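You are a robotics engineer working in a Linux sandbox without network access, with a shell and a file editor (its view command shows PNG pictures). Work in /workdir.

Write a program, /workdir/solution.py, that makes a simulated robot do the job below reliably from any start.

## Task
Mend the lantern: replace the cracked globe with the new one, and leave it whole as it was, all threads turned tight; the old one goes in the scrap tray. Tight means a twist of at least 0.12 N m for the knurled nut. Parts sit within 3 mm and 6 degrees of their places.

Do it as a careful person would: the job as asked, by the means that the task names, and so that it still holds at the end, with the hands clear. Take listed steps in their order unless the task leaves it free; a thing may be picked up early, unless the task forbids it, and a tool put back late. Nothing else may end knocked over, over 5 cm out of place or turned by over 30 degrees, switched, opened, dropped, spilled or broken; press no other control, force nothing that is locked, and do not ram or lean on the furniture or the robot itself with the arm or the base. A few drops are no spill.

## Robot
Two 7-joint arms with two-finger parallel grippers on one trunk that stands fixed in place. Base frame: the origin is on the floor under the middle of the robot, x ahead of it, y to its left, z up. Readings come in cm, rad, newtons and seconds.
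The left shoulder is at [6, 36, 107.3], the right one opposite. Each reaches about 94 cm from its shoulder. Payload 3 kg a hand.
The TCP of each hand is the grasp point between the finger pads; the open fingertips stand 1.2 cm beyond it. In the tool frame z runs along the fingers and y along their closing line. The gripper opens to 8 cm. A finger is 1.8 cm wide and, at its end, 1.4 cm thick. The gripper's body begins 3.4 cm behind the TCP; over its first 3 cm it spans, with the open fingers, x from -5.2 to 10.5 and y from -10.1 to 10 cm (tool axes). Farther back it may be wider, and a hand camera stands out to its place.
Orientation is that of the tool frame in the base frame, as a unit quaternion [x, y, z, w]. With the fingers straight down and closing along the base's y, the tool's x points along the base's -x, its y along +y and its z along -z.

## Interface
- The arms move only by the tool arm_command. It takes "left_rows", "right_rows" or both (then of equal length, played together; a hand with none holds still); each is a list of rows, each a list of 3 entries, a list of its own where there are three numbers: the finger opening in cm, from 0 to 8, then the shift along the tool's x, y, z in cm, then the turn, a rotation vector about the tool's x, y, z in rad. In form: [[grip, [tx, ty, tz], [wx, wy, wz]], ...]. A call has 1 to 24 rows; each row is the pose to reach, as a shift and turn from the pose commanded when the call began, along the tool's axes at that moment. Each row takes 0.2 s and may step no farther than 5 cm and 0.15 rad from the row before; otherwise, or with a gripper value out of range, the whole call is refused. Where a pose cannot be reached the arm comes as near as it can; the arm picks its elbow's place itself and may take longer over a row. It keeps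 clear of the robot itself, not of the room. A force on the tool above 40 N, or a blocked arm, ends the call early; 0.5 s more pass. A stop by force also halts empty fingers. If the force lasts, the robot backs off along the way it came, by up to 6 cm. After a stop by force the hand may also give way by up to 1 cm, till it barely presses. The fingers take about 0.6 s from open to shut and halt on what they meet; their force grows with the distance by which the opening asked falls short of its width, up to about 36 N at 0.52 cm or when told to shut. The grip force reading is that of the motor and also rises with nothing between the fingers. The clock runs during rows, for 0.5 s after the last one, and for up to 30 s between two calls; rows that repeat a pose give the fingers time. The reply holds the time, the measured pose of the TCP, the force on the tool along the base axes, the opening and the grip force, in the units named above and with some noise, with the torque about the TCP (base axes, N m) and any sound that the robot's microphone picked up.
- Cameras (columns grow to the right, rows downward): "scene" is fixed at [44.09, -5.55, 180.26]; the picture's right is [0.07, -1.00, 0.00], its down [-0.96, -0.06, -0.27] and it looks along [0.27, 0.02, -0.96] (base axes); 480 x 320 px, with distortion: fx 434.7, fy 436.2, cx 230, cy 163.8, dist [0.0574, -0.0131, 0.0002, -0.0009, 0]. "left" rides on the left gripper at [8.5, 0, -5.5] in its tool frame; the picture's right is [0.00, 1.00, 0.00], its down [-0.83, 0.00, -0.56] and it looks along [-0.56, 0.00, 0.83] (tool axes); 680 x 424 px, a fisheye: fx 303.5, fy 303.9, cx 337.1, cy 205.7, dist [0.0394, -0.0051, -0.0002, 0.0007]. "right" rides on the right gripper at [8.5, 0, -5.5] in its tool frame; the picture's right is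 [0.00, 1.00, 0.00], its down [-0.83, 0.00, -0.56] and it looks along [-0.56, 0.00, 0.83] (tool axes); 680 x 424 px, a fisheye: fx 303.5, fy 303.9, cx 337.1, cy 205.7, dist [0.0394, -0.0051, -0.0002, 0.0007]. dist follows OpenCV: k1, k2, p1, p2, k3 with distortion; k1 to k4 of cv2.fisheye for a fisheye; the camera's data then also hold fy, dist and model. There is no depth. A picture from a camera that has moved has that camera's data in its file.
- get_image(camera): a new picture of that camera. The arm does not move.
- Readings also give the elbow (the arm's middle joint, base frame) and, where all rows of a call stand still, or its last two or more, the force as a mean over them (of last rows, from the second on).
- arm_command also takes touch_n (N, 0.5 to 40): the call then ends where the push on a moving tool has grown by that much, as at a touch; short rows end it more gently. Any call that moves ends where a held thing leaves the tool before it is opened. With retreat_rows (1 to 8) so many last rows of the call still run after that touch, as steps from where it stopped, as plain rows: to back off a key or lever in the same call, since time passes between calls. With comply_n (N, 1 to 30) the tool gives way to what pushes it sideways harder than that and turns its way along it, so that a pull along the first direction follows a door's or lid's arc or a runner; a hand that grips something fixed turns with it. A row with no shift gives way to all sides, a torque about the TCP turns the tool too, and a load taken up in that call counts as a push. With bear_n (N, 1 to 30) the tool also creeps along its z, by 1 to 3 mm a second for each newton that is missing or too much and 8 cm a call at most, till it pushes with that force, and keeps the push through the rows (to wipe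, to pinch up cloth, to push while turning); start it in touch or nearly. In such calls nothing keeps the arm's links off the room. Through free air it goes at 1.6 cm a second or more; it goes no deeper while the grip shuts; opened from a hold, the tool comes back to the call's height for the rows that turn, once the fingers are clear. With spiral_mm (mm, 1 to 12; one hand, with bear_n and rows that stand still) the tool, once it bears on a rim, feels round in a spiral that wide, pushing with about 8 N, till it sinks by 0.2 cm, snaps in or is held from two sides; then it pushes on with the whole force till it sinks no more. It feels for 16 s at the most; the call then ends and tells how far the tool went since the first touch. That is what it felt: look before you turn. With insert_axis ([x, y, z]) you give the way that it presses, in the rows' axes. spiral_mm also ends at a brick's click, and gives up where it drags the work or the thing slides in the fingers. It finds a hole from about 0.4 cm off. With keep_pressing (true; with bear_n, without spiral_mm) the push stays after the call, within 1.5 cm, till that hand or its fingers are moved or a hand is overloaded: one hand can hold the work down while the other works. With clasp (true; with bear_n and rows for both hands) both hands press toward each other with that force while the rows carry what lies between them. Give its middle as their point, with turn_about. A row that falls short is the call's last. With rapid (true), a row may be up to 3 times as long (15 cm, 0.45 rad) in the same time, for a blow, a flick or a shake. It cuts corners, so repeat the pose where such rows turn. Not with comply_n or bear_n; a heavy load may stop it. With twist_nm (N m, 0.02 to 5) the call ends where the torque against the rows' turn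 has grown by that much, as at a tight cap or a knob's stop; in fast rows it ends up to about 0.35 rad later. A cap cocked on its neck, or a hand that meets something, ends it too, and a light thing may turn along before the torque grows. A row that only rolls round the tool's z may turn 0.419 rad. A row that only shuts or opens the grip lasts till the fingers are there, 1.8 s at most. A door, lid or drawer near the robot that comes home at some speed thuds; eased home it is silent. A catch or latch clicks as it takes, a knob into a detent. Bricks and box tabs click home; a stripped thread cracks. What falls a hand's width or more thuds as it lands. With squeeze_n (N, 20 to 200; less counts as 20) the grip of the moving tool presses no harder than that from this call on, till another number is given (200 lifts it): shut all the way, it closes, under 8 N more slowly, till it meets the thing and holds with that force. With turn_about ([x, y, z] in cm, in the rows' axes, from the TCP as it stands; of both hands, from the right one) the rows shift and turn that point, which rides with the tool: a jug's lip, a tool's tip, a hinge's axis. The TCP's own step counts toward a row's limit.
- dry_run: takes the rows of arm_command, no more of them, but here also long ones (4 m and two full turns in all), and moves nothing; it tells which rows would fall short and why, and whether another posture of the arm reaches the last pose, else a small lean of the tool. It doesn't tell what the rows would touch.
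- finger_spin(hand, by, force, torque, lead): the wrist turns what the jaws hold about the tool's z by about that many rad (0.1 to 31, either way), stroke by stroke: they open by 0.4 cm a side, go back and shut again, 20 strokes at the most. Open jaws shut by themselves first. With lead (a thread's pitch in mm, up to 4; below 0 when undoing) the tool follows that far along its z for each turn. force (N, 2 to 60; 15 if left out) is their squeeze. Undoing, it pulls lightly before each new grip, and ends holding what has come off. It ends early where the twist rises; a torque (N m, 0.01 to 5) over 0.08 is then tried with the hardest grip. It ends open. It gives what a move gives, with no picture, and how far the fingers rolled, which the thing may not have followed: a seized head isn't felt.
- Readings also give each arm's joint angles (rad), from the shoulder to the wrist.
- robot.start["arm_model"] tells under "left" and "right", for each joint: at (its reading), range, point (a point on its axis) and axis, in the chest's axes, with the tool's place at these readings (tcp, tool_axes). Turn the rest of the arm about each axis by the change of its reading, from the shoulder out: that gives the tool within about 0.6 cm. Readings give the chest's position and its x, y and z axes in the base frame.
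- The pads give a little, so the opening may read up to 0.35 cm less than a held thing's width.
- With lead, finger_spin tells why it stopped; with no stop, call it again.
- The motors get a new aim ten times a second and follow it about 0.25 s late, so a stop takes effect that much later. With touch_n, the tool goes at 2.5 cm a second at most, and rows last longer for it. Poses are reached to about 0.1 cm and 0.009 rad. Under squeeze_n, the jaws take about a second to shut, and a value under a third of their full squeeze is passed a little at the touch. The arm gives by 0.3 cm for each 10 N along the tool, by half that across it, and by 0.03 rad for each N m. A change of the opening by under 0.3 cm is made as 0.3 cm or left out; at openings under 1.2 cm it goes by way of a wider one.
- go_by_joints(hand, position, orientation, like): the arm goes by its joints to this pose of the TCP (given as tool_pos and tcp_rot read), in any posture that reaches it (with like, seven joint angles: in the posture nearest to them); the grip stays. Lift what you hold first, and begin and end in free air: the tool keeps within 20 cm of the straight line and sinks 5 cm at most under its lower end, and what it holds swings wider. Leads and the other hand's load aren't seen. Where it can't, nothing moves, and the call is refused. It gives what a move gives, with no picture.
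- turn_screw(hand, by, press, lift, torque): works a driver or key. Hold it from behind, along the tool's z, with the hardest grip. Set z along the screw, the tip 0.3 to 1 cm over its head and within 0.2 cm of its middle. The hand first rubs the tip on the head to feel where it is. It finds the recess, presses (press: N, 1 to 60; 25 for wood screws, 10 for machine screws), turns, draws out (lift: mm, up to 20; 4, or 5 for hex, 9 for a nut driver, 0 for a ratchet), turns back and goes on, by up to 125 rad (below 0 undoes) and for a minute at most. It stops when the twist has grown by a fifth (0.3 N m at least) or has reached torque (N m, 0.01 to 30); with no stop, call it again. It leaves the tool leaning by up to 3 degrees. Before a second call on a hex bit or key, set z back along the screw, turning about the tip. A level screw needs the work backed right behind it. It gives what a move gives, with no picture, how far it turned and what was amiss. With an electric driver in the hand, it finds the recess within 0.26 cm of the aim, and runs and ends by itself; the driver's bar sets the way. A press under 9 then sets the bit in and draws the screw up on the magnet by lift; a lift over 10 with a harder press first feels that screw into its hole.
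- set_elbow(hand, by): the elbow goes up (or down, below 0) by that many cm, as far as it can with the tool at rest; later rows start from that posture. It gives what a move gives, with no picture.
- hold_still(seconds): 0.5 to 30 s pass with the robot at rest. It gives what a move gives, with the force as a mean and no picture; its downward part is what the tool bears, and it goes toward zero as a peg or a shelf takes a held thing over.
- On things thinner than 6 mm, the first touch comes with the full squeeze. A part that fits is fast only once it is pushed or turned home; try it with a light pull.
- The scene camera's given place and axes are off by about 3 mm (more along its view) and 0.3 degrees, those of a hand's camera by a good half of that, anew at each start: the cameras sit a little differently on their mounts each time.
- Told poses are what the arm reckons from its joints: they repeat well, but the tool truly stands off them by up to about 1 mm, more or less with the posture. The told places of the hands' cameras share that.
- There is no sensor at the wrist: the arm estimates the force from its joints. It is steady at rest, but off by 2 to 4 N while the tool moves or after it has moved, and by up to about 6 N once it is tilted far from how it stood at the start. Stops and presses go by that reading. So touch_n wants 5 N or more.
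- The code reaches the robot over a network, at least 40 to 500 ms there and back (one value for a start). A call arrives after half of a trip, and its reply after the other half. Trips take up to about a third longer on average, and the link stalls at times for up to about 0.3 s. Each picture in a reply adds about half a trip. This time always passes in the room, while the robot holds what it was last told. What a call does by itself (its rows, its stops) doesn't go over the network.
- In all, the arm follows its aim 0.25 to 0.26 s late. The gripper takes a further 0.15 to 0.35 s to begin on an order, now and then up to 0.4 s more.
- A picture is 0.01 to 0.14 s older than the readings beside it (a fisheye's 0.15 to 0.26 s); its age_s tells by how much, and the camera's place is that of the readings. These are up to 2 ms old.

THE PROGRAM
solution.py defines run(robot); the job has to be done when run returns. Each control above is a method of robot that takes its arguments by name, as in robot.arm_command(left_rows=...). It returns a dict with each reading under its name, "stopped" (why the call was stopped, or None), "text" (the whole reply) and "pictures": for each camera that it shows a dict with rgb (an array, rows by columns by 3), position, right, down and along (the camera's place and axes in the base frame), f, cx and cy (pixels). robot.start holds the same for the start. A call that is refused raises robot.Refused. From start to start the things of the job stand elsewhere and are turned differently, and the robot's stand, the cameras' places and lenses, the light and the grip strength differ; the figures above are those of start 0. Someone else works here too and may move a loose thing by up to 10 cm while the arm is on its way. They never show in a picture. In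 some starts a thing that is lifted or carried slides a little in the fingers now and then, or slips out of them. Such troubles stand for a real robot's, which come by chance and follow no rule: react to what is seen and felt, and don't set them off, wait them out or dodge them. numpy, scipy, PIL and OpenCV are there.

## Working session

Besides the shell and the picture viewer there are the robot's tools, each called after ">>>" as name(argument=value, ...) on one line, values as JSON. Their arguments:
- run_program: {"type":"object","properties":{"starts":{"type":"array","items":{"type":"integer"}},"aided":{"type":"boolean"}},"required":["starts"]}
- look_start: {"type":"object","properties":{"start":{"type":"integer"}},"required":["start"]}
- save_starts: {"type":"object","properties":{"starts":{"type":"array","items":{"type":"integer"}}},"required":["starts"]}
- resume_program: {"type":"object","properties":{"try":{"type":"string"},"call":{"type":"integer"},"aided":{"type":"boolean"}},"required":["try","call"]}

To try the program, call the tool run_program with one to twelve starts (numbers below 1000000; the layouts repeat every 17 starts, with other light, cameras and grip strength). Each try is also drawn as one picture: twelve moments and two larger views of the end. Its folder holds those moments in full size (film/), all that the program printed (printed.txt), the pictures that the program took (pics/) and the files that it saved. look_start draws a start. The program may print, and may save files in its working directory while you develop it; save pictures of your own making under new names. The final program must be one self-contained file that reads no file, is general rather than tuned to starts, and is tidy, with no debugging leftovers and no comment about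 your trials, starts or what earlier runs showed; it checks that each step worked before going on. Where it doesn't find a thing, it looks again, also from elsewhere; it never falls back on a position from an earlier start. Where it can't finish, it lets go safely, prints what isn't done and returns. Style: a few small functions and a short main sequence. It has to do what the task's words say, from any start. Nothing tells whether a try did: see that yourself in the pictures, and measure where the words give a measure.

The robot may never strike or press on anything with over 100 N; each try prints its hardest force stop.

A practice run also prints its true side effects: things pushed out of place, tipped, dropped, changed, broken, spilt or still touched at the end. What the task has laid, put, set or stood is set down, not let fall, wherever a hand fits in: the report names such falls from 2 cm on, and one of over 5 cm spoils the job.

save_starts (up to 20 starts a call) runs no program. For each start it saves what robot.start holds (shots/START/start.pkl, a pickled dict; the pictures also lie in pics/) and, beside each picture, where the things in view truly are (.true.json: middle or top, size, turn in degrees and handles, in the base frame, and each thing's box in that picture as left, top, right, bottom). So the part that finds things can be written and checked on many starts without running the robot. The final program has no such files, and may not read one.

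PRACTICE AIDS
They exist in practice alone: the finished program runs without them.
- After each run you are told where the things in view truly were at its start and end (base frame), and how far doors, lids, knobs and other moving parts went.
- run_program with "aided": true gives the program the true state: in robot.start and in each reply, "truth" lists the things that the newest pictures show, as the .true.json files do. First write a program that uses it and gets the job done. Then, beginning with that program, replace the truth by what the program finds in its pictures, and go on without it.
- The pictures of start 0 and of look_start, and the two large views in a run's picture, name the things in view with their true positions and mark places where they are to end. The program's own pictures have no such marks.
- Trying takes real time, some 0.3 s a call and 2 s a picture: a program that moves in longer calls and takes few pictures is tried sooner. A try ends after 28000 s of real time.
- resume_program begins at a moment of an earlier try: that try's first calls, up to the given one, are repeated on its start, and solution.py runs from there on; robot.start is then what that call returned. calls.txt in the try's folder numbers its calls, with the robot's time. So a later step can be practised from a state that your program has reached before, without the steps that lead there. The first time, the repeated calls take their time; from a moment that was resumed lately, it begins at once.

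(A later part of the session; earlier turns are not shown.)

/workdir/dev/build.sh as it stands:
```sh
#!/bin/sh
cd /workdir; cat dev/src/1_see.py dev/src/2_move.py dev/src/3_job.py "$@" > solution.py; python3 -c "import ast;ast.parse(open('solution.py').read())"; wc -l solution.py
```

```bash
cd /workdir && dev/build.sh && wc -l solution.py && diff -r dev/src /tmp/v/src_040 2>&1 | head; ls dev; python3 -c "import ast;ast.parse(open('solution.py').read())"
```

```text
1008 solution.py
1008 solution.py
aid1.py
aid2.py
base.py
build.sh
cam.py
data.py
e1.py
e2.py
e3.py
e4.py
e5.py
e6.py
e7.py
e8.py
h.py
kin.py
mont.py
per.py
s5018.pkl
short.py
sk1.py
src
sum.sh
x1.py
x10.py
x11.py
x12.py
x13.py
x14.py
x2.py
x3.py
x4.py
x5.py
x6.py
x7.py
x8.py
x9.py
```

```bash
cd /workdir && sed -n 1,420p solution.py
```

```text
"""Mend the lantern: nut and hood off, cracked globe into the scrap tray, new globe in, hood on, nut tight.

The right hand does the work; the left one lends its camera and carries what the right cannot reach.
Things are found by fitting their outlines to the hand cameras' pictures. Lengths are in cm, in the base frame.
"""
from contextlib import suppress
from dataclasses import dataclass, field
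from itertools import chain

import cv2
import numpy as np
from scipy.ndimage import distance_transform_edt, label, map_coordinates, maximum_filter
from scipy.spatial.transform import Rotation as Rot

UP, STILL = np.array([0.0, 0.0, 1.0]), np.zeros(3)
CELL = 0.5  # of the grid on which the table is searched and mapped
GRID = np.stack(np.meshgrid(np.arange(40, 115, CELL), np.arange(-80, 60, CELL), [0.0], indexing="ij"), -1)[:, :, 0]

# The parts are turned shapes: a colour and a profile of (radius, height) pairs from foot to top.
NUT = [(0, 0), (0.88, 0), (0.88, 0.6), (1.2, 0.601), (1.2, 1.73), (0.83, 2.1), (0, 2.1)]
HOOD = [(0, 0.15), (4.96, 0.15), (4.96, 0.3), (1.9, 2.3), (1.9, 4.0), (0, 4.0)]
GLOBE = [(0, 0), (2.8, 0), (2.8, 7.5), (0, 7.5)]
TANK = [(0, 0.6), (5.08, 0.6), (5.08, 3.8), (4.7, 4.5), (2.3, 5.9), (0, 5.9)]
GALLERY = [(0, 8.0), (3.5, 8.0), (3.5, 9.5), (0, 9.5)]
ROD = [(0, 15.0), (0.26, 15.0), (0.26, 20.4), (0, 20.4)]
TRAY = np.array([6.5, 8.5, 3.5])  # half width, half length, height
PITCH = 0.1  # of the nut's thread
MATCH = 0.3  # the least support for which a part counts as seen


class Mishap(Exception):
    """A step went wrong in a way that a fresh attempt may cure."""


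class OutOfReach(Mishap):
    """The working hand has no free way to a place; the other one may have."""


def unit(vectors):
    return vectors / np.maximum(np.linalg.norm(vectors, axis=-1, keepdims=True), 1e-9)


def apart(a, b):
    """Horizontal distance."""
    return np.linalg.norm(a[..., :2] - b[..., :2], axis=-1)


def tilt(up):
    """Degrees from the vertical."""
    return np.degrees(np.arccos(up[..., 2].clip(-1, 1)))


def at_height(points, z):
    return points + (z - points[..., 2])[..., None] * UP


def raised(profile, height):
    return [(r, z + height) for r, z in profile]


def combinations(*values):
    return [axis.ravel() for axis in np.meshgrid(*values)]


# ---------------------------------------------------------------- seeing

class View:
    """A hand camera's picture; colours are taken relative to the wood of the table."""

    def __init__(self, picture, wood=0.0, mount=STILL):
        self.lens, self.wood = picture, wood
        self.axes = Rot.from_matrix([picture["right"], picture["down"], picture["along"]]).as_matrix()
        self.eye = picture["position"] + mount @ self.axes
        red, green, blue = np.log(cv2.GaussianBlur(picture["rgb"].astype(np.float32), (0, 0), 0.8) + 12).T
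        self.layers = green, blue - red, green - (red + blue) / 2

    def colours(self, points):
        """Brightness, blueness and greenness where the points appear; NaN outside the picture."""
        x, y, z = np.moveaxis((points - self.eye) @ self.axes.T, -1, 0)
        lens, aside = self.lens, np.hypot(x, y) + 1e-9
        angle = np.arctan2(aside, z)
        scale = angle * np.polyval([*lens["dist"][::-1], 1], angle**2) / aside
        pixels = [lens["f"] * x * scale + lens["cx"] - 0.5, lens["fy"] * y * scale + lens["cy"] - 0.5]
        values = np.stack([map_coordinates(layer, pixels, order=1, cval=np.nan) for layer in self.layers], -1)
        return np.where(angle[..., None] < 1.08, values - self.wood, np.nan)

    def likeness(self, tint, points):
        """How much the picture looks like this material where the points appear."""
        light, blue, green = np.moveaxis(self.colours(points), -1, 0)
        if tint in ("glass", "soot"):
            return (blue + 4 * green) / 0.25 if tint == "glass" else -light / 0.7
        return {"blue": (blue - 0.35) / 0.3,
                "brass": (2 * green - blue - 0.25) / 0.4,
                "grey": np.minimum(blue - 0.1, 0.7 - blue) / 0.15,
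                "wood": (0.2 - np.abs(blue)) / 0.1 - (-light - 0.6).clip(0) * 4}[tint].clip(0, 1)


def spokes(up, toward):
    """Two directions square to the axis and to each other, the first as near to the given one as it can be."""
    front = toward - (toward @ up) * up
    return unit(np.array([front, np.cross(up, front)]))


def outline(profile, foot, up, eye):
    """Points on the silhouette of a turned shape as seen from the eye, and their outward normals."""
    r, z = np.array(profile, float).T
    nr, nz = unit(np.c_[np.diff(z), -np.diff(r)]).T
    level = spokes(up, eye - foot)
    distance, height = (eye - foot) @ level[0] + 1e-9, (eye - foot) @ up
    spacing, points, normals = 0.06 + r.max() / 12, [], []
    for k in range(1, len(nr)):
        grazing = (r[k] - nz[k] * (height - z[k]) / nr[k]) / distance if nr[k] else np.inf
        if abs(grazing) < 1:
            count = int(np.hypot(r[k + 1] - r[k], z[k + 1] - z[k]) / spacing) + 3
            flank = np.linspace((r[k], z[k]), (r[k + 1], z[k + 1]), count)[1:-1]
            for side in (-1, 1):
                plane = np.array([(grazing, side * np.sqrt(1 - grazing**2)) @ level, up])
                points.append(flank @ plane)
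                normals.append(np.tile((nr[k], nz[k]) @ plane, (len(flank), 1)))
        if nr[k - 1] * nz[k] > nz[k - 1] * nr[k]:
            angles = np.arange(0, 2 * np.pi, spacing / r[k])
            out = np.c_[np.cos(angles), np.sin(angles)] @ level
            rim = r[k] * out + z[k] * up
            ray, below, above = foot + rim - eye, nr[k - 1] * out + nz[k - 1] * up, nr[k] * out + nz[k] * up
            across = unit(np.cross(np.cross(up, out), ray))
            shows = (below * ray).sum(1) * (above * ray).sum(1) < 0
            points.append(rim[shows])
            normals.append((across * np.sign((across * (below + above)).sum(1, keepdims=True)))[shows])
    return foot + np.vstack(points), np.vstack(normals)


def unhidden(points, tint, eye, solids):
    """Which points have no solid in front of them and none of their own colour behind them."""
    free = np.ones(len(points), bool)
    for colour, profile, foot, up in solids:
        depths = np.arange(-20, 20 if colour == tint else 0, 0.4)
        sight = points[:, None] + depths[:, None] * unit(points - eye)[:, None] - foot
        height, (r, z) = sight @ up, np.array(profile[1:-1]).T
        free &= ((sight**2).sum(-1) - height**2 >= np.interp(height, z, r, 0, 0) ** 2 - 1e-6).all(1)
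    return free


def edges(view, tint, points, normals, reach):
    """For outline points in the picture: which they are, the way to the best edge, its strength, a pixel's size."""
    pixel = (np.linalg.norm(points - view.eye, axis=1) / view.lens["f"]).clip(0.1 if tint in ("glass", "soot") else 0)
    count = int(reach / pixel.mean()) + 2
    steps = np.arange(-count - 3, count + 4)
    lines = view.likeness(tint, points[:, None] + (steps * pixel[:, None])[..., None] * normals[:, None])
    seen = ~np.isnan(lines).any(1)
    windows = np.lib.stride_tricks.sliding_window_view(lines[seen], 7, axis=1)
    drop, steps = (windows @ [0.3, 0.4, 0.3, 0, -0.3, -0.4, -0.3]).clip(0), steps[3:-3]
    edge = np.argmax(drop * np.exp(-((steps / count) ** 2)), axis=1)
    peak = drop**2 * (np.abs(steps - steps[edge, None]) <= 2) + 1e-9
    return seen, peak @ steps / peak.sum(1) * pixel[seen], drop[np.arange(len(edge)), edge].clip(0, 1), pixel[seen]


def freedom(shift, turn=STILL, mount=0.0):
    """How far a fit may be expected to shift and turn a part, and to shift the camera."""
    return np.r_[shift, turn, [mount] * 3]


@dataclass
class Fit:
    """The pose of a turned shape, and the shift of the camera on its mount that goes with it."""
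    foot: np.ndarray
    up: np.ndarray
    support: float = 0.0  # the share of the outline that lies on edges
    mount: np.ndarray = field(default_factory=lambda: STILL)


def evidence(view, shapes, pose, pivot, others, reach):
    """A row for each visible outline point: how it moves with shift, turn and mount, and the edge found near it."""
    solids = [(tint, profile, pose.foot, pose.up) for tint, profile in shapes] + list(others)
    offset = pose.mount @ view.axes
    for tint, profile in shapes:
        points, normals = outline(profile, pose.foot, pose.up, view.eye + offset)
        keep = unhidden(points + 0.08 * normals, tint, view.eye + offset, solids)
        if keep.any():
            seen, *edge = edges(view, tint, points[keep] - offset, normals[keep], reach)
            points, normals = points[keep][seen], normals[keep][seen]
            yield from np.column_stack([normals, np.cross(points - pivot, normals), -normals @ view.axes.T, *edge])


def fit(views, shapes, foot, up, free, others=(), reach=0.7):
    """Move the shapes, within their freedom, until their outlines lie on the edges in the views."""
    pose, spent = Fit(foot, up), np.zeros(9)
    for reach in (reach, 0.6 * reach, 0.3, 0.2, 0.2):
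        pivot = pose.foot + shapes[0][1][-1][1] / 2 * pose.up
        found = np.array([row for view in views for row in evidence(view, shapes, pose, pivot, others, reach)])
        if len(found) < 12:
            return Fit(foot, up)
        slopes, (gap, strength, pixel), step = found[:, :9] * free, found[:, 9:].T, np.zeros(9)
        for _ in range(4):
            weight = strength**2 / (1 + (3 * (gap - slopes @ step) / reach) ** 2) / (0.01 + 4 * pixel**2)
            step = np.linalg.solve(slopes.T * weight @ slopes + np.eye(9), slopes.T @ (weight * gap) - spent)
        spent += step
        shift, turn, mount = np.split(step * free, 3)
        turn = Rot.from_rotvec(turn)
        support = np.mean(strength * np.exp(-(((gap - slopes @ step) / (0.05 + pixel)) ** 2)))
        pose = Fit(pivot + shift + turn.apply(pose.foot - pivot), turn.apply(pose.up), support, pose.mount + mount)
    return pose


def best_fit(fits):
    return max(fits, key=lambda pose: pose.support, default=Fit(STILL, UP))


def presence(view, shapes, feet):
    """How much the view looks as if the shapes stood at each of these places: their colour inside, none beside."""
    side, scores = unit(np.cross(feet - view.eye, UP)), []
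    for tint, profile in shapes:
        r, z = np.array(profile[1:-1]).T
        heights = np.linspace(z[0], z[-1], 5)[1:4]
        inside = [feet + h * UP + s * np.interp(h, z, r) * side for h in heights for s in (-0.6, 0, 0.6)]
        beside = [feet + heights[0] * UP + s * (1.15 * r.max() + 0.4) * side for s in (-1, 1)]
        inside, beside = view.likeness(tint, np.array(inside)), view.likeness(tint, np.array(beside))
        scores.append((inside - beside.mean(0)).clip(-1, 1).mean(0) - np.abs(beside[0] - beside[1]) / 4)
    return np.nan_to_num(np.mean(scores, axis=0))


def candidates(views, shapes, level, allowed=True, count=12):
    """The likeliest places at this level, each with the two views that agree on it."""
    scores = np.array([presence(view, shapes, GRID + level * UP) for view in views])
    second = np.sort(scores, axis=0)[-2] * allowed
    peaks = np.argwhere((second == maximum_filter(second, 7)) & (second > 0.1))
    for i, j in sorted(map(tuple, peaks), key=lambda peak: -second[peak])[:count]:
        yield GRID[i, j] + level * UP, [views[k] for k in np.argsort(scores[:, i, j])[-2:]]


def find_tray(views, table, allowed=True):
    """Middle and axes of the grey rectangle with wood round it, or None."""
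    grey = np.min([np.nan_to_num(view.likeness("grey", GRID + (table + 3.3) * UP), nan=1.0) for view in views], axis=0)
    offsets = np.stack(np.mgrid[-28:29, -28:29], -1) * CELL
    record, tray = 0.55, None
    for angle in np.radians(np.arange(0, 180, 10)):
        axes = Rot.from_rotvec(angle * UP).as_matrix().T
        beyond = (np.abs(offsets @ axes[:2, :2].T) - TRAY[:2]).max(-1)
        inside, around = beyond < 0, (beyond > 0) & (beyond < 2.5)
        score = cv2.filter2D(grey, -1, inside / inside.sum() - around / around.sum()) * allowed
        if score.max() > record:
            record, tray = score.max(), (GRID.reshape(-1, 3)[score.argmax()] + table * UP, axes)
    return tray


def depth_in(region):
    """How far each cell of the grid lies inside the region."""
    return distance_transform_edt(np.pad(region, 1))[1:-1, 1:-1] * CELL


def map_table(views, table):
    """The cells that are table top, the bare ones, and those under something bulky."""
    wood = [cv2.GaussianBlur(np.nan_to_num(view.likeness("wood", GRID + table * UP)), (0, 0), 1.5) for view in views]
    patches = label(np.max(wood, axis=0) > 0.7)[0]
    bare = (patches == np.bincount(patches[patches > 0], minlength=1).argmax()).astype(np.uint8)
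    top = cv2.fillConvexPoly(np.zeros_like(bare), cv2.convexHull(cv2.findNonZero(bare)), 1) > 0
    return top, bare > 0, distance_transform_edt(depth_in(top > bare) < 3.5) * CELL <= 3.5


# ---------------------------------------------------------------- moving

CLEAR = 29.0  # height above the table at which the hand and its load pass over everything
TIPS = 1.2  # how far the fingertips stand beyond the grasp point
LOWEST = 1.6  # height above the table at which those of a leaning hand just clear it
HEADINGS, LEANS = np.arange(-90.0, 211.0, 10.0), np.arange(-45.0, 46.0, 15.0)
# Balls (x, y, z, radius) in the tool frame round the gripper's body, its camera and the wrist.
HAND = [(0, 8, -5.6, 2.5), (0, 4, -5.6, 2.5), (0, -4, -5.6, 2.5), (0, -8, -5.6, 2.5), (-3, 0, -6, 2.5),
        (0, 7, -9, 3), (0, 2.5, -9, 3), (0, -2.5, -9, 3), (0, -7, -9, 3),
        (8.9, 0, -6.3, 2.4), (5.5, 0, -8.5, 2), (0, 0, -13, 4.6), (0, 0, -17, 5), (0, 0, -21, 5.5)]
FINGER = [(0.7, 0.2, 1.2), (2.3, -2.2, 1.8)]  # balls (y beyond the pad, z, radius)
# Posts (x, y, top, radius) round the lantern's tank, gallery, burner, rod and valve knob.
LANTERN = [(0, 0, 4.2, 5.4), (0, 0, 5.3, 4.3), (0, 0, 9.6, 3.6),
           (0, 0, 14.5, 2), (0, 0, 20.5, 0.4), (-4.6, 0, 8.5, 1.5)]


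def tool_axes(heading, lean=0.0):
    """Fingers down, leaning toward the heading; both in degrees."""
    return Rot.from_euler("ZY", np.stack(np.broadcast_arrays(heading, 180.0 - lean), axis=-1), degrees=True)


def bearing(rot):
    """Heading and lean of the tool's axes, the heading within the range of the wrist."""
    yaw, lean, _ = rot.as_euler("ZYX", degrees=True)
    return np.array([(yaw - 60) % 360 - 120, lean])


class Arm:
    """One arm: its latest readings, its moves and its kinematics."""

    def __init__(self, robot, side):
        self.robot, self.side, self.opening, self.mount = robot, side, 8.0, STILL
        self.note(robot.start)
        model, chest = robot.start["arm_model"][side], np.array(robot.start["chest axes"])
        self.home, self.limits = np.array(model["at"]), np.array(model["range"]).T
        self.limits[0, 3] = 0.45  # the elbow is never quite straight
        self.points = np.array(model["point"] + [model["tcp"]]) @ chest + robot.start["chest position"]
        self.axes, self.free_air = np.array(model["axis"]) @ chest, self.points[0] + (50, 0, 0)
        self.home_rot = Rot.from_matrix((np.array(model["tool_axes"]) @ chest).T)
        picture, ahead = robot.start["pictures"][side], at_height(GRID[40:90, 70:200], self.points[0, 2] - 33)
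        self.wood = np.nanmedian(View(picture).colours(ahead), axis=(0, 1))
        self.first_view = View(picture, self.wood)

    def note(self, reply):
        self.pos = np.array(reply[f"{self.side}_tool_pos"])
        self.rot = Rot.from_quat(reply[f"{self.side}_tcp_rot"])
        self.width = reply[f"{self.side}_width"]
        self.joints, self.elbow = np.array(reply[f"{self.side}_joint angles"]), np.array(reply[f"{self.side}_elbow"])
        return reply["stopped"]

    def look(self):
        return View(self.robot.get_image(camera=self.side)["pictures"][self.side], self.wood, self.mount)

    def play(self, steps, **options):
        rows = [[self.opening, shift.tolist(), turn.tolist()] for shift, turn in steps]
        return self.note(self.robot.arm_command(**{f"{self.side}_rows": rows}, **options))

    def move(self, pos, rot=None, step=4.0, **options):
        """Go straight to the pose; returns why the arm stopped early, if it did."""
        rot = self.rot if rot is None else rot
        for _ in range(4):
            shift, turn = self.rot.inv().apply(pos - self.pos), (self.rot.inv() * rot).as_rotvec()
            count = int(max(np.linalg.norm(shift) / step, np.linalg.norm(turn) / 0.14)) + 1
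            shares = np.arange(1, count + 1)[:24] / count
            stopped = self.play([(share * shift, share * turn) for share in shares], **options)
            if stopped or count <= 24:
                return stopped

    def swing(self, pos, rot):
        """Like move, but the hand turns the way round that the wrist allows."""
        start, end = np.r_[self.pos, bearing(self.rot)], np.r_[pos, bearing(rot)]
        legs = np.linspace(start, end, int(abs(end[3] - start[3]) / 110) + 2)[1:]
        legs[:-1, :2] += 0.4 * (self.free_air - legs[:-1, :3])[:, :2]
        return any(self.move(leg[:3], tool_axes(*leg[3:])) for leg in legs)

    def stand_by(self):
        """Wait before the shoulder, with the camera on the table."""
        outward = np.sign(self.points[0, 1])
        self.swing(self.points[0] + (36, 2 * outward, 6), tool_axes(-25 * outward, 20))

    def is_at(self, pos, rot):
        return np.linalg.norm(pos - self.pos) < 0.7 and (self.rot.inv() * rot).magnitude() < 0.06

    def advance(self, distance):
        """Shift the aim along the tool, whatever the load on it."""
        self.play([(distance * share * UP, STILL) for share in (0.5, 1)])

    def grip(self, opening):
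        self.opening = float(opening)
        self.play([(STILL, STILL)])

    def roll(self, angle, step=0.3, wait=0, **options):
        """Turn about the tool's z, after so many rows of waiting."""
        count = int(abs(angle) / step) + 1
        return self.play([(STILL, angle * max(k, 0) / count * UP) for k in range(1 - wait, count + 1)], **options)

    def is_cramped(self):
        """Whether the posture has strayed from the one that solve finds."""
        _, _, points = self.solve(self.pos[None], self.rot)
        return abs(self.joints[0]) > 1.7 or np.linalg.norm(points[0, 3] - self.elbow) > 16

    def relax(self, height):
        """In the free air before the shoulder, go by the joints into an easy posture."""
        pos, rot = at_height(self.free_air, height), tool_axes(40)
        self.swing(pos, rot)
        joints, _, _ = self.solve(pos[None], rot)
        goal = dict(position=pos.tolist(), orientation=rot.as_quat().tolist(), like=joints[0].tolist())
        for _ in range(6):
            self.note(self.robot.set_elbow(hand=self.side, by=40))
            with suppress(self.robot.Refused):
                return self.note(self.robot.go_by_joints(hand=self.side, **goal))

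    def forward(self, joints):
        """For many postures: the tool's place and axes, and a point on each joint's axis with that axis."""
        turn, shift, points, axes = Rot.identity(len(joints)), np.zeros((len(joints), 3)), [], []
        for k in range(7):
            points.append(turn.apply(self.points[k]) + shift)
            axes.append(turn.apply(self.axes[k]))
            step = Rot.from_rotvec(axes[k] * (joints[:, [k]] - self.home[k]))
            turn, shift = step * turn, step.apply(shift - points[k]) + points[k]
        return turn.apply(self.points[7]) + shift, turn * self.home_rot, np.stack(points, 1), np.stack(axes, 1)

    def solve(self, pos, rot, joints=None):
        """For many poses at once: joint angles, whether they reach, and where the joints then are."""
        if joints is None:
            joints = np.tile([0.0, 0.5, 0.0, 1.5, 0.0, 0.6, 0.0], (len(pos), 1))
            joints[:, 0] = -np.arctan2(*(pos - self.points[0]).T[1::-1])
            joints[:, 6] = 1.9 - (1.9 - np.arctan2(*rot.apply([0, 1, 0]).T[:2])) % (2 * np.pi)
        for _ in range(50):
            tcp, tool, points, axes = self.forward(joints)
            miss = np.hstack([(pos - tcp) / 30, (rot * tool.inv()).as_rotvec()])
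            slopes = np.concatenate([np.cross(axes, tcp[:, None] - points) / 30, axes], axis=2)
            damped = slopes.transpose(0, 2, 1) @ slopes + 0.003 * np.eye(6)
            step = (slopes @ np.linalg.solve(damped, miss[..., None]))[..., 0]
            step /= np.maximum(1, np.abs(step).max(axis=1, keepdims=True) / 0.3)
            joints = np.clip(joints + step, self.limits[0] + 0.1, self.limits[1] - 0.1)
        return joints, 30 * np.linalg.norm(miss, axis=1) < 0.05, points


def crowding(pos, rot, opening, joint_points, posts, table):
    """For many poses: a cost for coming near the posts, which is infinite if hand or forearm would touch anything."""
    fingers = [(0, side * (opening / 2 + y), z, r) for side in (1, -1) for y, z, r in FINGER]
    hand, elbow, wrist = np.array(fingers + HAND), joint_points[:, 3], joint_points[:, 4]
    balls = np.stack([pos + rot.apply(ball) for ball in hand[:, :3]] + list(np.linspace(wrist, elbow, 7)[:4]), 1)
    radii, margins = np.r_[hand[:, 3], 6, 6, 6.5, 7], np.r_[[4] * len(hand), 4, 5, 6.5, 8]
    gaps = [np.hypot((apart(balls, post) - post[3]).clip(0), (balls[..., 2] - post[2]).clip(0)) for post in posts]
    room = np.min(gaps, axis=0) - radii
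    free = (room > 0.3) & (balls[..., 2] - radii > table + 0.1)
    return np.where(free, (margins - room).clip(0) ** 2 / 3, np.inf).max(axis=1)


# ---------------------------------------------------------------- the parts and where they are

@dataclass(eq=False)
class Part:
    name: str
    tint: str
    profile: list
    seat: float  # height of its foot above the table when it sits on the lantern
    grip: float  # height of the grasp above its foot
    width: float  # what the fingers read on it
    lean: float  # of the hand that takes it to and from the lantern
```

```bash
cd /workdir && sed -n 420,720p solution.py
```

```text
    lean: float  # of the hand that takes it to and from the lantern
    pauses: tuple  # heights above the seat at which the aim is corrected
    rests: tuple  # tilts at which it can lie on the table
    pose: Fit = None

    def __post_init__(self):
        self.radius, self.height = np.max(self.profile, axis=0)
        self.shapes = [(self.tint, self.profile)]
        self.standoff, self.opening = 8 + self.lean / 7.5, min(8.0, self.width + 2.6)

    def middle(self, pose=None):
        pose = pose or self.pose
        return pose.foot + self.height / 2 * pose.up

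    def underside(self, up):
        """Height of the lowest point above the foot when the part's axis points this way."""
        return np.min([z * up[..., 2] - r * np.sin(np.radians(tilt(up))) for r, z in self.profile], axis=0)


class Bench:
    """What is known of the table and the things on it."""

    def __init__(self):
        self.nut = Part("nut", "brass", NUT, 19.6, 1.55, 2.4, 0, (3.0, 1.6), (0, 50, 90, 139, 180))
        self.hood = Part("hood", "blue", HOOD, 15.6, 3.5, 3.75, 0, (5.8,), (0,))
        self.old = Part("cracked globe", "soot", GLOBE, 8.9, 6.2, 5.7, 45, (), (0, 90))
        self.new = Part("new globe", "glass", GLOBE, 9.0, 6.2, 5.7, 45, (12.5, 6.5, 2.0), (0, 90))
        self.parts = self.nut, self.hood, self.old, self.new
        self.table = self.lantern = self.tray = self.held = self.top = self.bare = self.bulky = None

    def seat(self, part):
        return self.lantern + part.seat * UP

    def loose(self, besides=None):
        return [part for part in self.parts if part.pose and part is not self.held and part is not besides]

    def on_lantern(self, part):
        return part in self.loose() and part.pose.foot[2] > self.table + 7 and apart(part.pose.foot, self.lantern) < 4

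    def beyond_tray(self, points):
        """Distance outside the tray's rim; below zero inside."""
        middle, axes = self.tray
        return (np.abs((points - middle) @ axes[:2].T) - TRAY[:2]).max(axis=-1)

    def solids(self, besides=None):
        """The shapes that may hide a part, the lantern's tank first; its pale gallery looks like glass."""
        parts = [(p.tint, p.profile, p.pose.foot, p.pose.up) for p in self.parts if p.pose and p is not besides]
        return [("blue", TANK, self.lantern, UP), ("glass", GALLERY, self.lantern, UP)] + parts

    def posts(self, besides=None):
        """Posts (x, y, top, radius) round all that the hand has to miss."""
        at_lantern = besides is not None and (besides is self.held or self.on_lantern(besides))
        cells = at_height(GRID, self.table)
        rim = cells[np.abs(self.beyond_tray(cells) + 0.3) < CELL / 2][::2]
        tall = self.bulky & (depth_in(self.bulky) < 1) & (self.beyond_tray(cells) > 4.5)
        posts = [np.r_[point + TRAY[2] * UP, 0.4] for point in rim]
        posts += [np.r_[point + 24 * UP, 0.5] for point in cells[tall][::4]]
        for part in self.loose(besides):
            if not (at_lantern and self.on_lantern(part)):
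                radius = part.radius + min(tilt(part.pose.up) / 90, 1)
                posts.append(np.r_[part.middle() + part.height / 2 * UP, radius])
        return posts if at_lantern else posts + list(np.r_[self.lantern, 0] + LANTERN)

    def free_spots(self, *arms):
        """The best places to put a part down, and what each costs: roomy, near the hands and within their reach."""
        room = np.minimum(depth_in(self.bare), apart(GRID, self.lantern) - 6)
        for part in self.loose():
            room = np.minimum(room, apart(GRID, part.middle()) - part.radius)
        cost = sum(apart(GRID, arm.pos) / 8 + (apart(GRID, arm.points[0]) - 74).clip(0) for arm in arms)
        cost = np.where(room > 7, cost + (14 - room).clip(0), np.inf)[::8, ::8].ravel()
        best = np.argsort(cost)[:14]
        return at_height(GRID[::8, ::8].reshape(-1, 3)[best], self.table), cost[best]

    def tray_spots(self):
        middle, axes = self.tray
        spots = np.transpose(combinations([-2, 0, 2], [-3, 0, 3], 0.4))
        return middle + spots @ axes, apart(spots, STILL)

    def find_lantern(self, views):
        """Fit the lantern, with what sits on it, to the views; search the table if it has gone from its place."""
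        seated = [part for part in self.parts if self.on_lantern(part)]
        shapes, free = [("blue", TANK), ("brass", ROD)], freedom([1, 1, 0.02])
        pose = fit(views, shapes, self.lantern, UP, free, self.solids()[1:])
        if pose.support < MATCH:
            pose = best_fit(fit(two, shapes[:1], foot, UP, free, reach=1.0)
                            for foot, two in candidates(views, shapes[:1], self.table, self.top, 4))
        if pose.support < MATCH:
            raise Mishap("the lantern is not to be seen")
        for part in seated:
            part.pose.foot = part.pose.foot + pose.foot - self.lantern
        self.lantern = pose.foot

    def guesses(self, part, views):
        """Where the part may be, on the lantern or on the table, the likeliest first."""
        heights = () if part is self.new and self.on_lantern(self.old) else (0, 2)
        fits = [self.resting_pose(part, views, self.seat(part) + (part.height / 2 + high) * UP) for high in heights]
        allowed = np.where(self.beyond_tray(GRID) < 4, part is not self.new, ~self.bulky)
        allowed &= self.top & (GRID[..., 0] < 105) & (apart(GRID, self.lantern) > 5)
        for foot, two in candidates(views, part.shapes, self.table, allowed):
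            pose = self.resting_pose(part, two, foot + part.height / 2 * UP)
            if apart(part.middle(pose), self.lantern) > 4 + part.radius:
                fits.append(pose)
        return sorted((each for each in fits if each.support > 0.6 * MATCH), key=lambda each: -each.support)

    def resting_pose(self, part, views, middle):
        """The best of the ways in which the part can lie there; a tilted one counts for less, being one of many."""
        others = self.solids(part)
        if middle[2] > self.table + 7:
            free = freedom([0.3, 0.3, 1], [0.05, 0.05, 0])
            return fit(views, part.shapes, middle - part.height / 2 * UP, UP, free, others)

        def best_of(starts):
            free, reach = freedom([1, 1, 0.1], [0, 0, 0.5]), min(0.6 * part.radius, 1.7)
            return max((fit(views, part.shapes, foot, up, free, others, reach) for foot, up in starts),
                       key=lambda pose: pose.support * self.right_way_round(part, views, pose) - 0.02 * pose.up[0])

        level = self.table + 0.4 * (self.beyond_tray(middle) < 0)
        angles = [(azimuth, rest) for rest in part.rests for azimuth in (range(0, 360, 45) if rest % 180 else [0])]
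        ups = Rot.from_euler("ZY", angles, degrees=True).apply(UP)
        pose = best_of((at_height(middle - part.height / 2 * up, level - part.underside(up)), up) for up in ups)
        if 20 < tilt(pose.up) < 160:
            along = part.height * pose.up * (1, 1, 0)
            pose = best_of((pose.foot + share * along, pose.up) for share in np.linspace(-0.5, 0.5, 7))
            pose.support *= 0.7
        return pose

    def right_way_round(self, part, views, pose):
        """The nut is closed on top and shows a dark bore in its foot."""
        for view in views if part is self.nut else ():
            facing = unit(view.eye - pose.foot) @ pose.up
            end = pose.foot + (facing > 0) * part.height * pose.up
            across = 0.6 * spokes(pose.up, view.eye - end)
            middle, *ring = view.colours(end + np.vstack([STILL, across, -across]))[:, 0]
            if abs(facing) > 0.6 and (middle < np.median(ring) - 0.35) != (facing < 0):
                return False
        return True


# ---------------------------------------------------------------- the work

# Places (x, y, heading) relative to the lantern from which the table is searched.
OUTLOOKS = (-12, 10, 5), (-14, -12, -5), (-16, 26, 0), (-14, -32, 0), (-2, -26, 50), (-10, 10, -60)


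class Job(Bench):
    def __init__(self, robot):
        super().__init__()
        self.robot, self.right, self.left = robot, Arm(robot, "right"), Arm(robot, "left")
        self.arm, self.idle = self.right, self.left
        self.hold = self.as_taken = None  # the held part's pose in the tool frame, now and when the fingers shut
        self.held_width = None

    def choose(self, pos, rot, cost, back, opening, posts):
        """The cheapest pose that the arm reaches with room to spare: there, on the way in and overhead."""
        joints = None
        for at in (pos, pos - back * rot.apply(UP), at_height(pos, np.maximum(pos[:, 2], self.table + CLEAR))):
            joints, reached, points = self.arm.solve(at, rot, joints)
            cost = np.where(reached, cost, np.inf) + crowding(at, rot, opening, points, posts, self.table)
            cost += 4 * (0.1 - joints[:, 5]).clip(0) + 4 * (0.8 - joints[:, 3]).clip(0)
        best = np.argmin(cost)
        if np.isinf(cost[best]):
            raise OutOfReach(f"there is no free way for the {self.arm.side} hand")
        return best

    def go(self, pos, rot=None, step=4.0, **options):
        rot = self.arm.rot if rot is None else rot
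        stopped = self.arm.move(pos, rot, step, **options)
        self.check_hold()
        if stopped or not self.arm.is_at(pos, rot):
            raise Mishap(stopped or "the arm fell short")

    def check_hold(self):
        if self.held and self.arm.width < self.held_width - 0.7:
            part, self.held = self.held, None
            raise Mishap(f"the {part.name} slipped out of the fingers")

    def rise(self, step=4.0):
        """Go straight up to the height of travel; a stretched arm has to draw in to get there."""
        arm, ceiling = self.arm, self.table + CLEAR
        for inward in (0, 0.2, 0.4):
            if arm.pos[2] > ceiling - 0.5:
                return
            stopped = arm.move(at_height(arm.pos + inward * (arm.free_air - arm.pos), ceiling), step=step)
            self.check_hold()
            if stopped:
                raise Mishap(stopped)

    def travel(self, pos, rot):
        """Go to the pose over the top of everything."""
        arm, ceiling = self.arm, self.table + CLEAR
        over = at_height(pos, max(pos[2], ceiling))
        self.rise()
        arm.swing(over, rot)
        self.check_hold()
        if not arm.is_at(over, rot) or arm.is_cramped():
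            arm.relax(ceiling + 3)
            arm.swing(over, rot)
            self.go(over, rot)
        if not arm.is_at(pos, rot):
            self.go(pos, rot, touch_n=10)

    # ------------------------------------------------------------ looking

    def overviews(self, middle):
        """A growing list of views of the table, from one place after another."""
        views = []
        for x, y, heading in OUTLOOKS:
            with suppress(Mishap):
                self.travel(middle + (x, y, CLEAR + 4), tool_axes(heading, 10))
            views.append(self.arm.look())
            if len(views) > 1:
                yield views

    def close_views(self, part, point):
        """Views of the point from three sides."""
        heading, lean, farther = combinations(HEADINGS, [0, 15, 30, 45], [0, 10])
        rot, views = tool_axes(heading, lean), []
        pos = point - (7 + 2.5 * part.radius + farther)[:, None] * rot.apply(UP)
        cost = np.abs(heading) / 90 + np.abs(lean - 15 - part.lean / 3) / 20 + farther
        for _ in range(3):
            best = self.choose(pos, rot, cost, 0, self.arm.opening, self.posts() + [np.r_[point + 4 * UP, 4]])
            self.travel(pos[best], rot[best])
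            views.append(self.arm.look())
            cost = cost + 10 * np.exp(-(((heading - heading[best]) / 50) ** 2))
        return views

    def side_views(self, lean):
        """Views of the lantern from the left and the right of the way down to it."""
        views, rot = [], tool_axes(HEADINGS, lean)
        for side in (9, -9):
            pos = at_height(self.lantern + rot.apply([0, side, -4]), self.table + CLEAR)
            best = self.choose(pos, rot, (HEADINGS / 45) ** 2, 0, self.arm.opening, self.posts())
            self.travel(pos[best], rot[best])
            views.append(self.arm.look())
        if self.held:
            self.in_hand(views[-1])
        self.find_lantern(views)
        return views

    def locate(self, part):
        """Search for the part unless it is known where it is."""
        tried = []
        for views in self.overviews(self.lantern) if part.pose is None else ():
            self.find_lantern(views)
            for middle in map(part.middle, self.guesses(part, views)):
                if all(np.linalg.norm(middle - other) > 2.5 for other in tried):
                    tried.append(middle)
                    with suppress(Mishap):
                        pose = self.resting_pose(part, self.close_views(part, middle), middle)
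                        if pose.support > MATCH:
                            part.pose = pose
                            return
        if part.pose is None:
            raise Mishap(f"the {part.name} is not to be seen")

    def track(self, part, leeway):
        """Take a fresh look at a part that should be where it was."""
        was, views = part.pose, [self.arm.look()]
        pose = fit(views, part.shapes, was.foot, was.up, freedom([0.5, 0.5, 0.05], [0, 0, 0.05]), self.solids(part))
        if pose.support < MATCH or apart(pose.foot, was.foot) > leeway or not self.right_way_round(part, views, pose):
            raise Mishap(f"the {part.name} is not where it was")
        part.pose = pose

    def in_hand(self, view=None):
        """See how the held part sits in the fingers; it may have slid down in them."""
        arm, part, views = self.arm, self.held, [view or self.arm.look()]
        up = arm.rot.apply(self.as_taken.up)
        foot = arm.pos + arm.rot.apply(part.middle(self.hold)) - part.height / 2 * up
        free = freedom([0.3] * 3, [0.04] * 3)
        pose = best_fit(fit(views, part.shapes, foot - slide * UP, up, free) for slide in (0, 0.7, 1.4))
        if pose.support < MATCH:
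            raise Mishap(f"the {part.name} is not to be seen in the fingers")
        part.pose, self.hold = pose, self.in_tool_frame(pose)

    def in_tool_frame(self, pose):
        return Fit(*self.arm.rot.inv().apply([pose.foot - self.arm.pos, pose.up]))

    def spot_lantern(self, whole):
        """Roughly where the lantern's foot is, and with it the height of the table."""
        views, shoulder = [self.right.first_view, self.left.first_view], self.right.points[0]
        levels = shoulder[2] - np.arange(26, 41, 1.5)
        self.table = levels[0]
        for more in chain([[]], self.overviews(at_height(shoulder + (64, 20, 0), self.table))):
            pose = best_fit(fit(two, whole, foot, UP, freedom([1, 1, 1]), reach=1.0)
                            for level in levels for foot, two in candidates(views + more, whole, level, count=1))
            if pose.support > MATCH:
                return pose
        raise Mishap("the lantern is not to be seen")

    def feel_height(self, foot):
        """Touch the top of the lantern, which tells the height of its foot better than the camera does."""
        arm, over = self.arm, (self.nut.seat + self.nut.height + TIPS) * UP
        arm.opening = 0.0
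        self.travel(foot + over + 2.5 * UP, tool_axes(0))
        touched = arm.move(foot + over - UP, step=0.15, touch_n=8)
        if not touched or arm.pos[2] > (foot + over)[2] + 0.8:
            raise Mishap("the lantern is not where it was")
        return at_height(foot, (arm.pos - over)[2])

    def survey(self):
        """Find the lantern, gauge the camera against it, and map the table with the tray on it."""
```

```bash
cd /workdir && sed -n 720,1010p solution.py
```

```text
        """Find the lantern, gauge the camera against it, and map the table with the tray on it."""
        whole = [("blue", raised(HOOD, self.hood.seat)), ("brass", raised(NUT, self.nut.seat)), ("blue", TANK)]
        self.left.stand_by()
        arm, pose = self.arm, self.spot_lantern(whole)
        self.table, arm.mount, arm.opening, views = pose.foot[2], STILL, 8.0, []
        for heading, lean, back in ((-50, 0, 11), (40, 0, 9), (130, 0, 11), (30, 20, 14), (-20, 45, 16)):
            rot = tool_axes(heading, lean)
            self.travel(pose.foot + 20 * UP - back * rot.apply(UP), rot)
            views.append(arm.look())
        pose = fit(views, whole, pose.foot, UP, freedom([1, 1, 1], mount=0.2))
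        if pose.support < MATCH:
            raise Mishap("the lantern is not where it was")
        pose = fit(views, whole, self.feel_height(pose.foot), UP, freedom([1, 1, 0], mount=0.2))
        self.lantern, self.table, arm.mount, arm.opening = pose.foot, pose.foot[2], pose.mount, 8.0
        for part in (self.nut, self.hood, self.old):
            part.pose = Fit(self.seat(part), UP)
        for more in self.overviews(self.lantern):
            self.tray = find_tray(more, self.table)
            if self.tray:
                self.top, self.bare, self.bulky = map_table(views + more, self.table)
                self.bulky &= apart(GRID, self.lantern) > 8
                return
        raise Mishap("the scrap tray is not to be seen")

    # ------------------------------------------------------------ handling

    def grasp_point(self, part, rot):
        """Near the part's top, or on its nearest wall if the fingers close on its ends."""
        by_ends = np.abs(rot.apply([0, 1, 0]) @ part.pose.up)[..., None] > 0.9
        pos = np.where(by_ends, part.middle() - (part.radius - 0.7) * rot.apply(UP),
                       part.pose.foot + part.grip * part.pose.up - part.lean / 150 * rot.apply(UP))
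        return at_height(pos, np.maximum(pos[..., 2], self.table + LOWEST + 0.4 * (self.beyond_tray(pos) < 0)))

    def grasp(self, part):
        """Shut the fingers on the part: in the grip that suits the lantern, or else in one that can stand it up."""
        arm, up = self.arm, part.pose.up
        turned = np.degrees(np.arctan2(up[1], up[0])) % 10 * (tilt(up) > 20)
        heading, lean = combinations(HEADINGS + turned, [part.lean] if self.on_lantern(part) else LEANS)
        rot = tool_axes(heading, lean)
        held_up = rot.inv().apply(up)
        skew, tilts = np.abs(held_up[:, 1]), np.array([tilt(tool_axes(0, each).apply(held_up)) for each in LEANS])
        widths = part.width * np.sqrt(1 - skew.clip(0, 1) ** 2) + part.height * skew
        cost = (np.abs(heading) / 45) ** 2 / 2 + tilts.min(axis=0) / 2 + 20 * np.minimum(skew, 1 - skew)
        cost += 25 * (tilts[LEANS == part.lean][0] > 10) + 50 * (widths > part.opening - 1)
        cost[widths > part.opening - 0.3] = np.inf
        best = self.choose(self.grasp_point(part, rot), rot, cost, part.standoff, part.opening, self.posts(part))
        rot, arm.opening = rot[best], part.opening
        self.travel(self.grasp_point(part, rot) - part.standoff * rot.apply(UP), rot)
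        for back, leeway in ((0.4 * part.standoff, 2.0), (0.0, 1.0), (0.0, 0.7)):
            self.track(part, leeway)
            self.go(self.grasp_point(part, rot) - back * rot.apply(UP), rot, 0.5, touch_n=7)
        self.hold = self.as_taken = self.in_tool_frame(part.pose)
        arm.grip(0)
        if not min(part.width, part.height) - 0.5 < arm.width < widths[best] + 0.5:
            raise Mishap(f"the fingers missed the {part.name}")

    def take(self, part):
        self.locate(part)
        threaded = part is self.nut and self.on_lantern(part)
        self.grasp(part)
        if threaded:
            self.unscrew()
        self.held, self.held_width = part, self.arm.width
        self.go(self.arm.pos + 1.5 * UP, step=0.5)
        self.rise(2.0)
        self.in_hand()

    def fetch(self, part):
        """End up with a full grip on the part that suits the lantern, by way of the table if need be."""
        for _ in range(6):
            if not self.held:
                self.take(part)
            slid = np.linalg.norm(part.middle(self.hold) - part.middle(self.as_taken))
            if self.arm is self.left:
                self.change_to(self.right)
            elif slid > 0.7 or tilt(tool_axes(0, part.lean).apply(self.hold.up)) > 3.5:
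                self.put(part, *self.free_spots(self.arm))
            else:
                return
        raise Mishap(f"the {part.name} does not sit right in the fingers")

    def let_go(self, part):
        self.held = None
        self.arm.grip(part.opening)
        self.arm.move(self.arm.pos - part.standoff * self.arm.rot.apply(UP), step=2.0)

    def put(self, part, spots, cost, check=None):
        """Set the held part down on one of the spots, as upright as the hand can bring it."""
        spot, heading, lean = combinations(range(len(spots)), HEADINGS[::2], LEANS)
        rot = tool_axes(heading, lean)

        def tool_point(rot, spot):
            foot, up = rot.apply(self.hold.foot), rot.apply(self.hold.up)
            return at_height(spot - foot, spot[..., 2] + np.maximum(LOWEST, -foot[..., 2] - part.underside(up)))

        up = rot.apply(self.hold.up)
        lying = (tilt(up) > 25) * (25 + 10 * unit(up * (1, 1, 0))[:, 0])
        cost = cost[spot] + np.abs(heading - 10) / 30 + tilt(up) / 2 + lying
        best = self.choose(tool_point(rot, spots[spot]), rot, cost, part.standoff, part.opening, self.posts())
        rot, spot = rot[best], spots[spot[best]]
        self.travel(at_height(tool_point(rot, spot), self.table + CLEAR), rot)
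        if check:
            check(spot)
        self.go(tool_point(rot, spot) + 4.5 * UP, rot, touch_n=10)
        self.in_hand()
        pos = tool_point(rot, spot)
        self.go(pos + 1.2 * UP, rot, 0.5, touch_n=7)
        touched = self.arm.move(pos - 0.7 * UP, rot, 0.15, touch_n=5)
        self.check_hold()
        if not touched or self.arm.pos[2] > pos[2] + 0.7:
            raise Mishap(f"the {part.name} did not meet the table")
        self.let_go(part)
        part.pose = Fit(spot, UP) if tilt(up[best]) < 25 else None
        if part.pose:
            self.track(part, 1.5)

    def insert(self, part):
        """Lower the held part along the rod until it sits."""
        self.side_views(part.lean)
        arm, rot = self.arm, tool_axes(HEADINGS, part.lean)
        cost = ((HEADINGS - 100 * (part is self.nut)) / 45) ** 2
        pos = self.seat(part) - rot.apply(self.hold.foot)
        best = self.choose(pos, rot, cost, part.standoff, part.opening, self.posts(part))
        pos, rot = pos[best], rot[best]
        self.travel(at_height(pos, self.table + CLEAR), rot)
        for height in part.pauses + part.pauses[-1:]:
            self.in_hand()
            pos = self.seat(part) - rot.apply(self.hold.foot)
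            self.go(pos + height * UP, rot, 0.5, touch_n=6)
        proud = 1.2 if part is self.nut else 0.45
        touched = arm.move(pos - 0.8 * UP, rot, 0.25, touch_n=5)
        if arm.pos[2] > pos[2] + proud:
            arm.play([(STILL, STILL)] * 6, bear_n=4, spiral_mm=5, insert_axis=arm.rot.inv().apply(-UP).tolist())
        self.check_hold()
        if not touched or arm.pos[2] > pos[2] + proud:
            raise Mishap(f"the {part.name} did not go home")
        part.pose = Fit(self.seat(part), UP)

    def comes_free(self, turn):
        """Turn the nut under a slight push, then pull lightly: does it follow the hand while the hood stays behind?"""
        arm, hood = self.arm, self.hood
        arm.advance(0.1)
        if arm.roll(turn) or arm.width < self.nut.width - 0.5:
            raise Mishap("the nut does not turn freely")
        start, before = arm.pos, fit([arm.look()], hood.shapes, hood.pose.foot, UP, freedom([0.5, 0.5, 0.05]))
        arm.advance(-0.55)
        after = fit([arm.look()], hood.shapes, before.foot, UP, freedom([0.2, 0.2, 0.5]))
        if (arm.pos - start)[2] - (after.foot - before.foot)[2] > 0.2:
            return True
        arm.advance(0.45)
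        return False

    def pressed_roll(self, angle):
        """Press on the nut, so that the lantern does not turn along, and turn it; the push stays."""
        self.arm.roll(angle, 0.065, wait=6, bear_n=10)

    def unscrew(self):
        """Undo the nut stroke by stroke, unless it merely lies on the rod, and end up with a deep grip on it."""
        arm, pos, (low, high) = self.arm, self.arm.pos - 0.15 * UP, self.arm.limits[:, 6]
        if (self.nut.pose.foot - self.seat(self.nut))[2] > 0.3 and self.comes_free(0):
            return
        self.pressed_roll(-0.8)
        arm.advance(-0.25)
        for _ in range(14):
            stroke = arm.joints[6] - low - 0.3
            if self.comes_free(-stroke):
                return
            pos = pos + PITCH * stroke / (2 * np.pi) * UP
            arm.grip(self.nut.width + 1.4)
            arm.roll(high - arm.joints[6])
            arm.move(pos)
            arm.grip(0)
        raise Mishap("the nut does not come off")

    def spin_until(self, angle, torque):
        """Turn the nut clockwise; true if it resists with that twist."""
        stopped = self.arm.note(self.robot.finger_spin(hand=self.arm.side, by=angle, lead=10 * PITCH, torque=torque))
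        if stopped and "twist" not in stopped:
            raise Mishap(stopped)
        return bool(stopped)

    def screw_down(self):
        """Start the held nut on its thread and run it down onto the hood."""
        self.held = None
        if self.comes_free(self.arm.limits[1, 6] - 0.3 - self.arm.joints[6]):
            self.held = self.nut
            raise Mishap("the nut has not caught its thread")
        if not any(self.spin_until(31, 0.09) for _ in range(5)):
            raise Mishap("the nut does not get down to the hood")

    def sits_right(self, part):
        """Look from two sides whether the part is level on its seat."""
        if not self.on_lantern(part):
            return False
        views, free = self.side_views(20), freedom([0.3, 0.3, 0.5], [0.03, 0.03, 0])
        pose = fit(views, part.shapes, self.seat(part), UP, free, self.solids(part))
        part.pose = pose if pose.support > MATCH else None
        return bool(part.pose) and np.abs(pose.foot - self.seat(part)).max() < 0.5 and tilt(pose.up) < 5

    # ------------------------------------------------------------ the steps; each may be begun again after a mishap

    def park(self, part):
        self.locate(part)
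        if self.on_lantern(part):
            self.take(part)
        if self.held:
            self.put(part, *self.free_spots(self.arm))

    def scrap(self, part):
        def check_tray(spot):
            self.tray = find_tray([self.idle.look()], self.table, apart(GRID, self.tray[0]) < 11) or self.tray
            if self.beyond_tray(spot) > -3:
                raise Mishap("the scrap tray is not where it was")

        self.locate(part)
        if self.held or self.beyond_tray(part.middle()) > -2:
            if not self.held:
                self.take(part)
            self.put(part, *self.tray_spots(), check_tray)
            self.locate(part)
            if self.beyond_tray(part.middle()) > -2:
                raise Mishap(f"the {part.name} is not in the scrap tray")

    def install(self, part):
        self.locate(part)
        if not self.sits_right(part):
            self.fetch(part)
            self.insert(part)
            if part is self.nut:
                self.screw_down()
            self.let_go(part)
            if not self.sits_right(part):
                raise Mishap(f"the {part.name} does not sit right")

    def tighten(self, nut):
        self.locate(nut)
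        self.grasp(nut)
        self.pressed_roll(0.45)
        if not self.spin_until(0.5, 0.14):
            raise Mishap("the nut is still loose")
        self.let_go(nut)

    def withdraw(self, *next_arm):
        """Lay down whatever is held, where the next arm can reach it, and take the hand away from the work."""
        if self.held:
            self.put(self.held, *self.free_spots(self.arm, *next_arm))
        self.rise()
        self.arm.stand_by()

    def change_to(self, arm):
        if arm is self.idle:
            self.withdraw(arm)
            self.arm, self.idle = self.idle, self.arm

    def attempt(self, step, *parts):
        """Do the step; after a mishap, draw back, look afresh and begin it again."""
        arm = self.right
        for _ in range(8):
            try:
                self.change_to(arm)
                step(*parts)
                return True
            except OutOfReach as mishap:
                print(f"{step.__name__}: {mishap}")
                arm = self.idle
            except (Mishap, self.robot.Refused) as mishap:
                print(f"{step.__name__}: {mishap}")
                arm = self.right
                for part in () if self.held else parts:
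                    self.let_go(part)
                    part.pose = None
        return False


def run(robot):
    job = Job(robot)
    steps = [("find the lantern and the scrap tray", job.survey),
             ("find the new globe", job.locate, job.new),
             ("take the nut off", job.park, job.nut),
             ("take the hood off", job.park, job.hood),
             ("put the cracked globe in the scrap tray", job.scrap, job.old),
             ("put the new globe in", job.install, job.new),
             ("put the hood back", job.install, job.hood),
             ("screw the nut on", job.install, job.nut),
             ("tighten the nut", job.tighten, job.nut)]
    while steps and job.attempt(*steps[0][1:]):
        steps.pop(0)
    job.attempt(job.withdraw)
    print("Not done: " + "; ".join(step[0] for step in steps) if steps else "The lantern is mended.")
```

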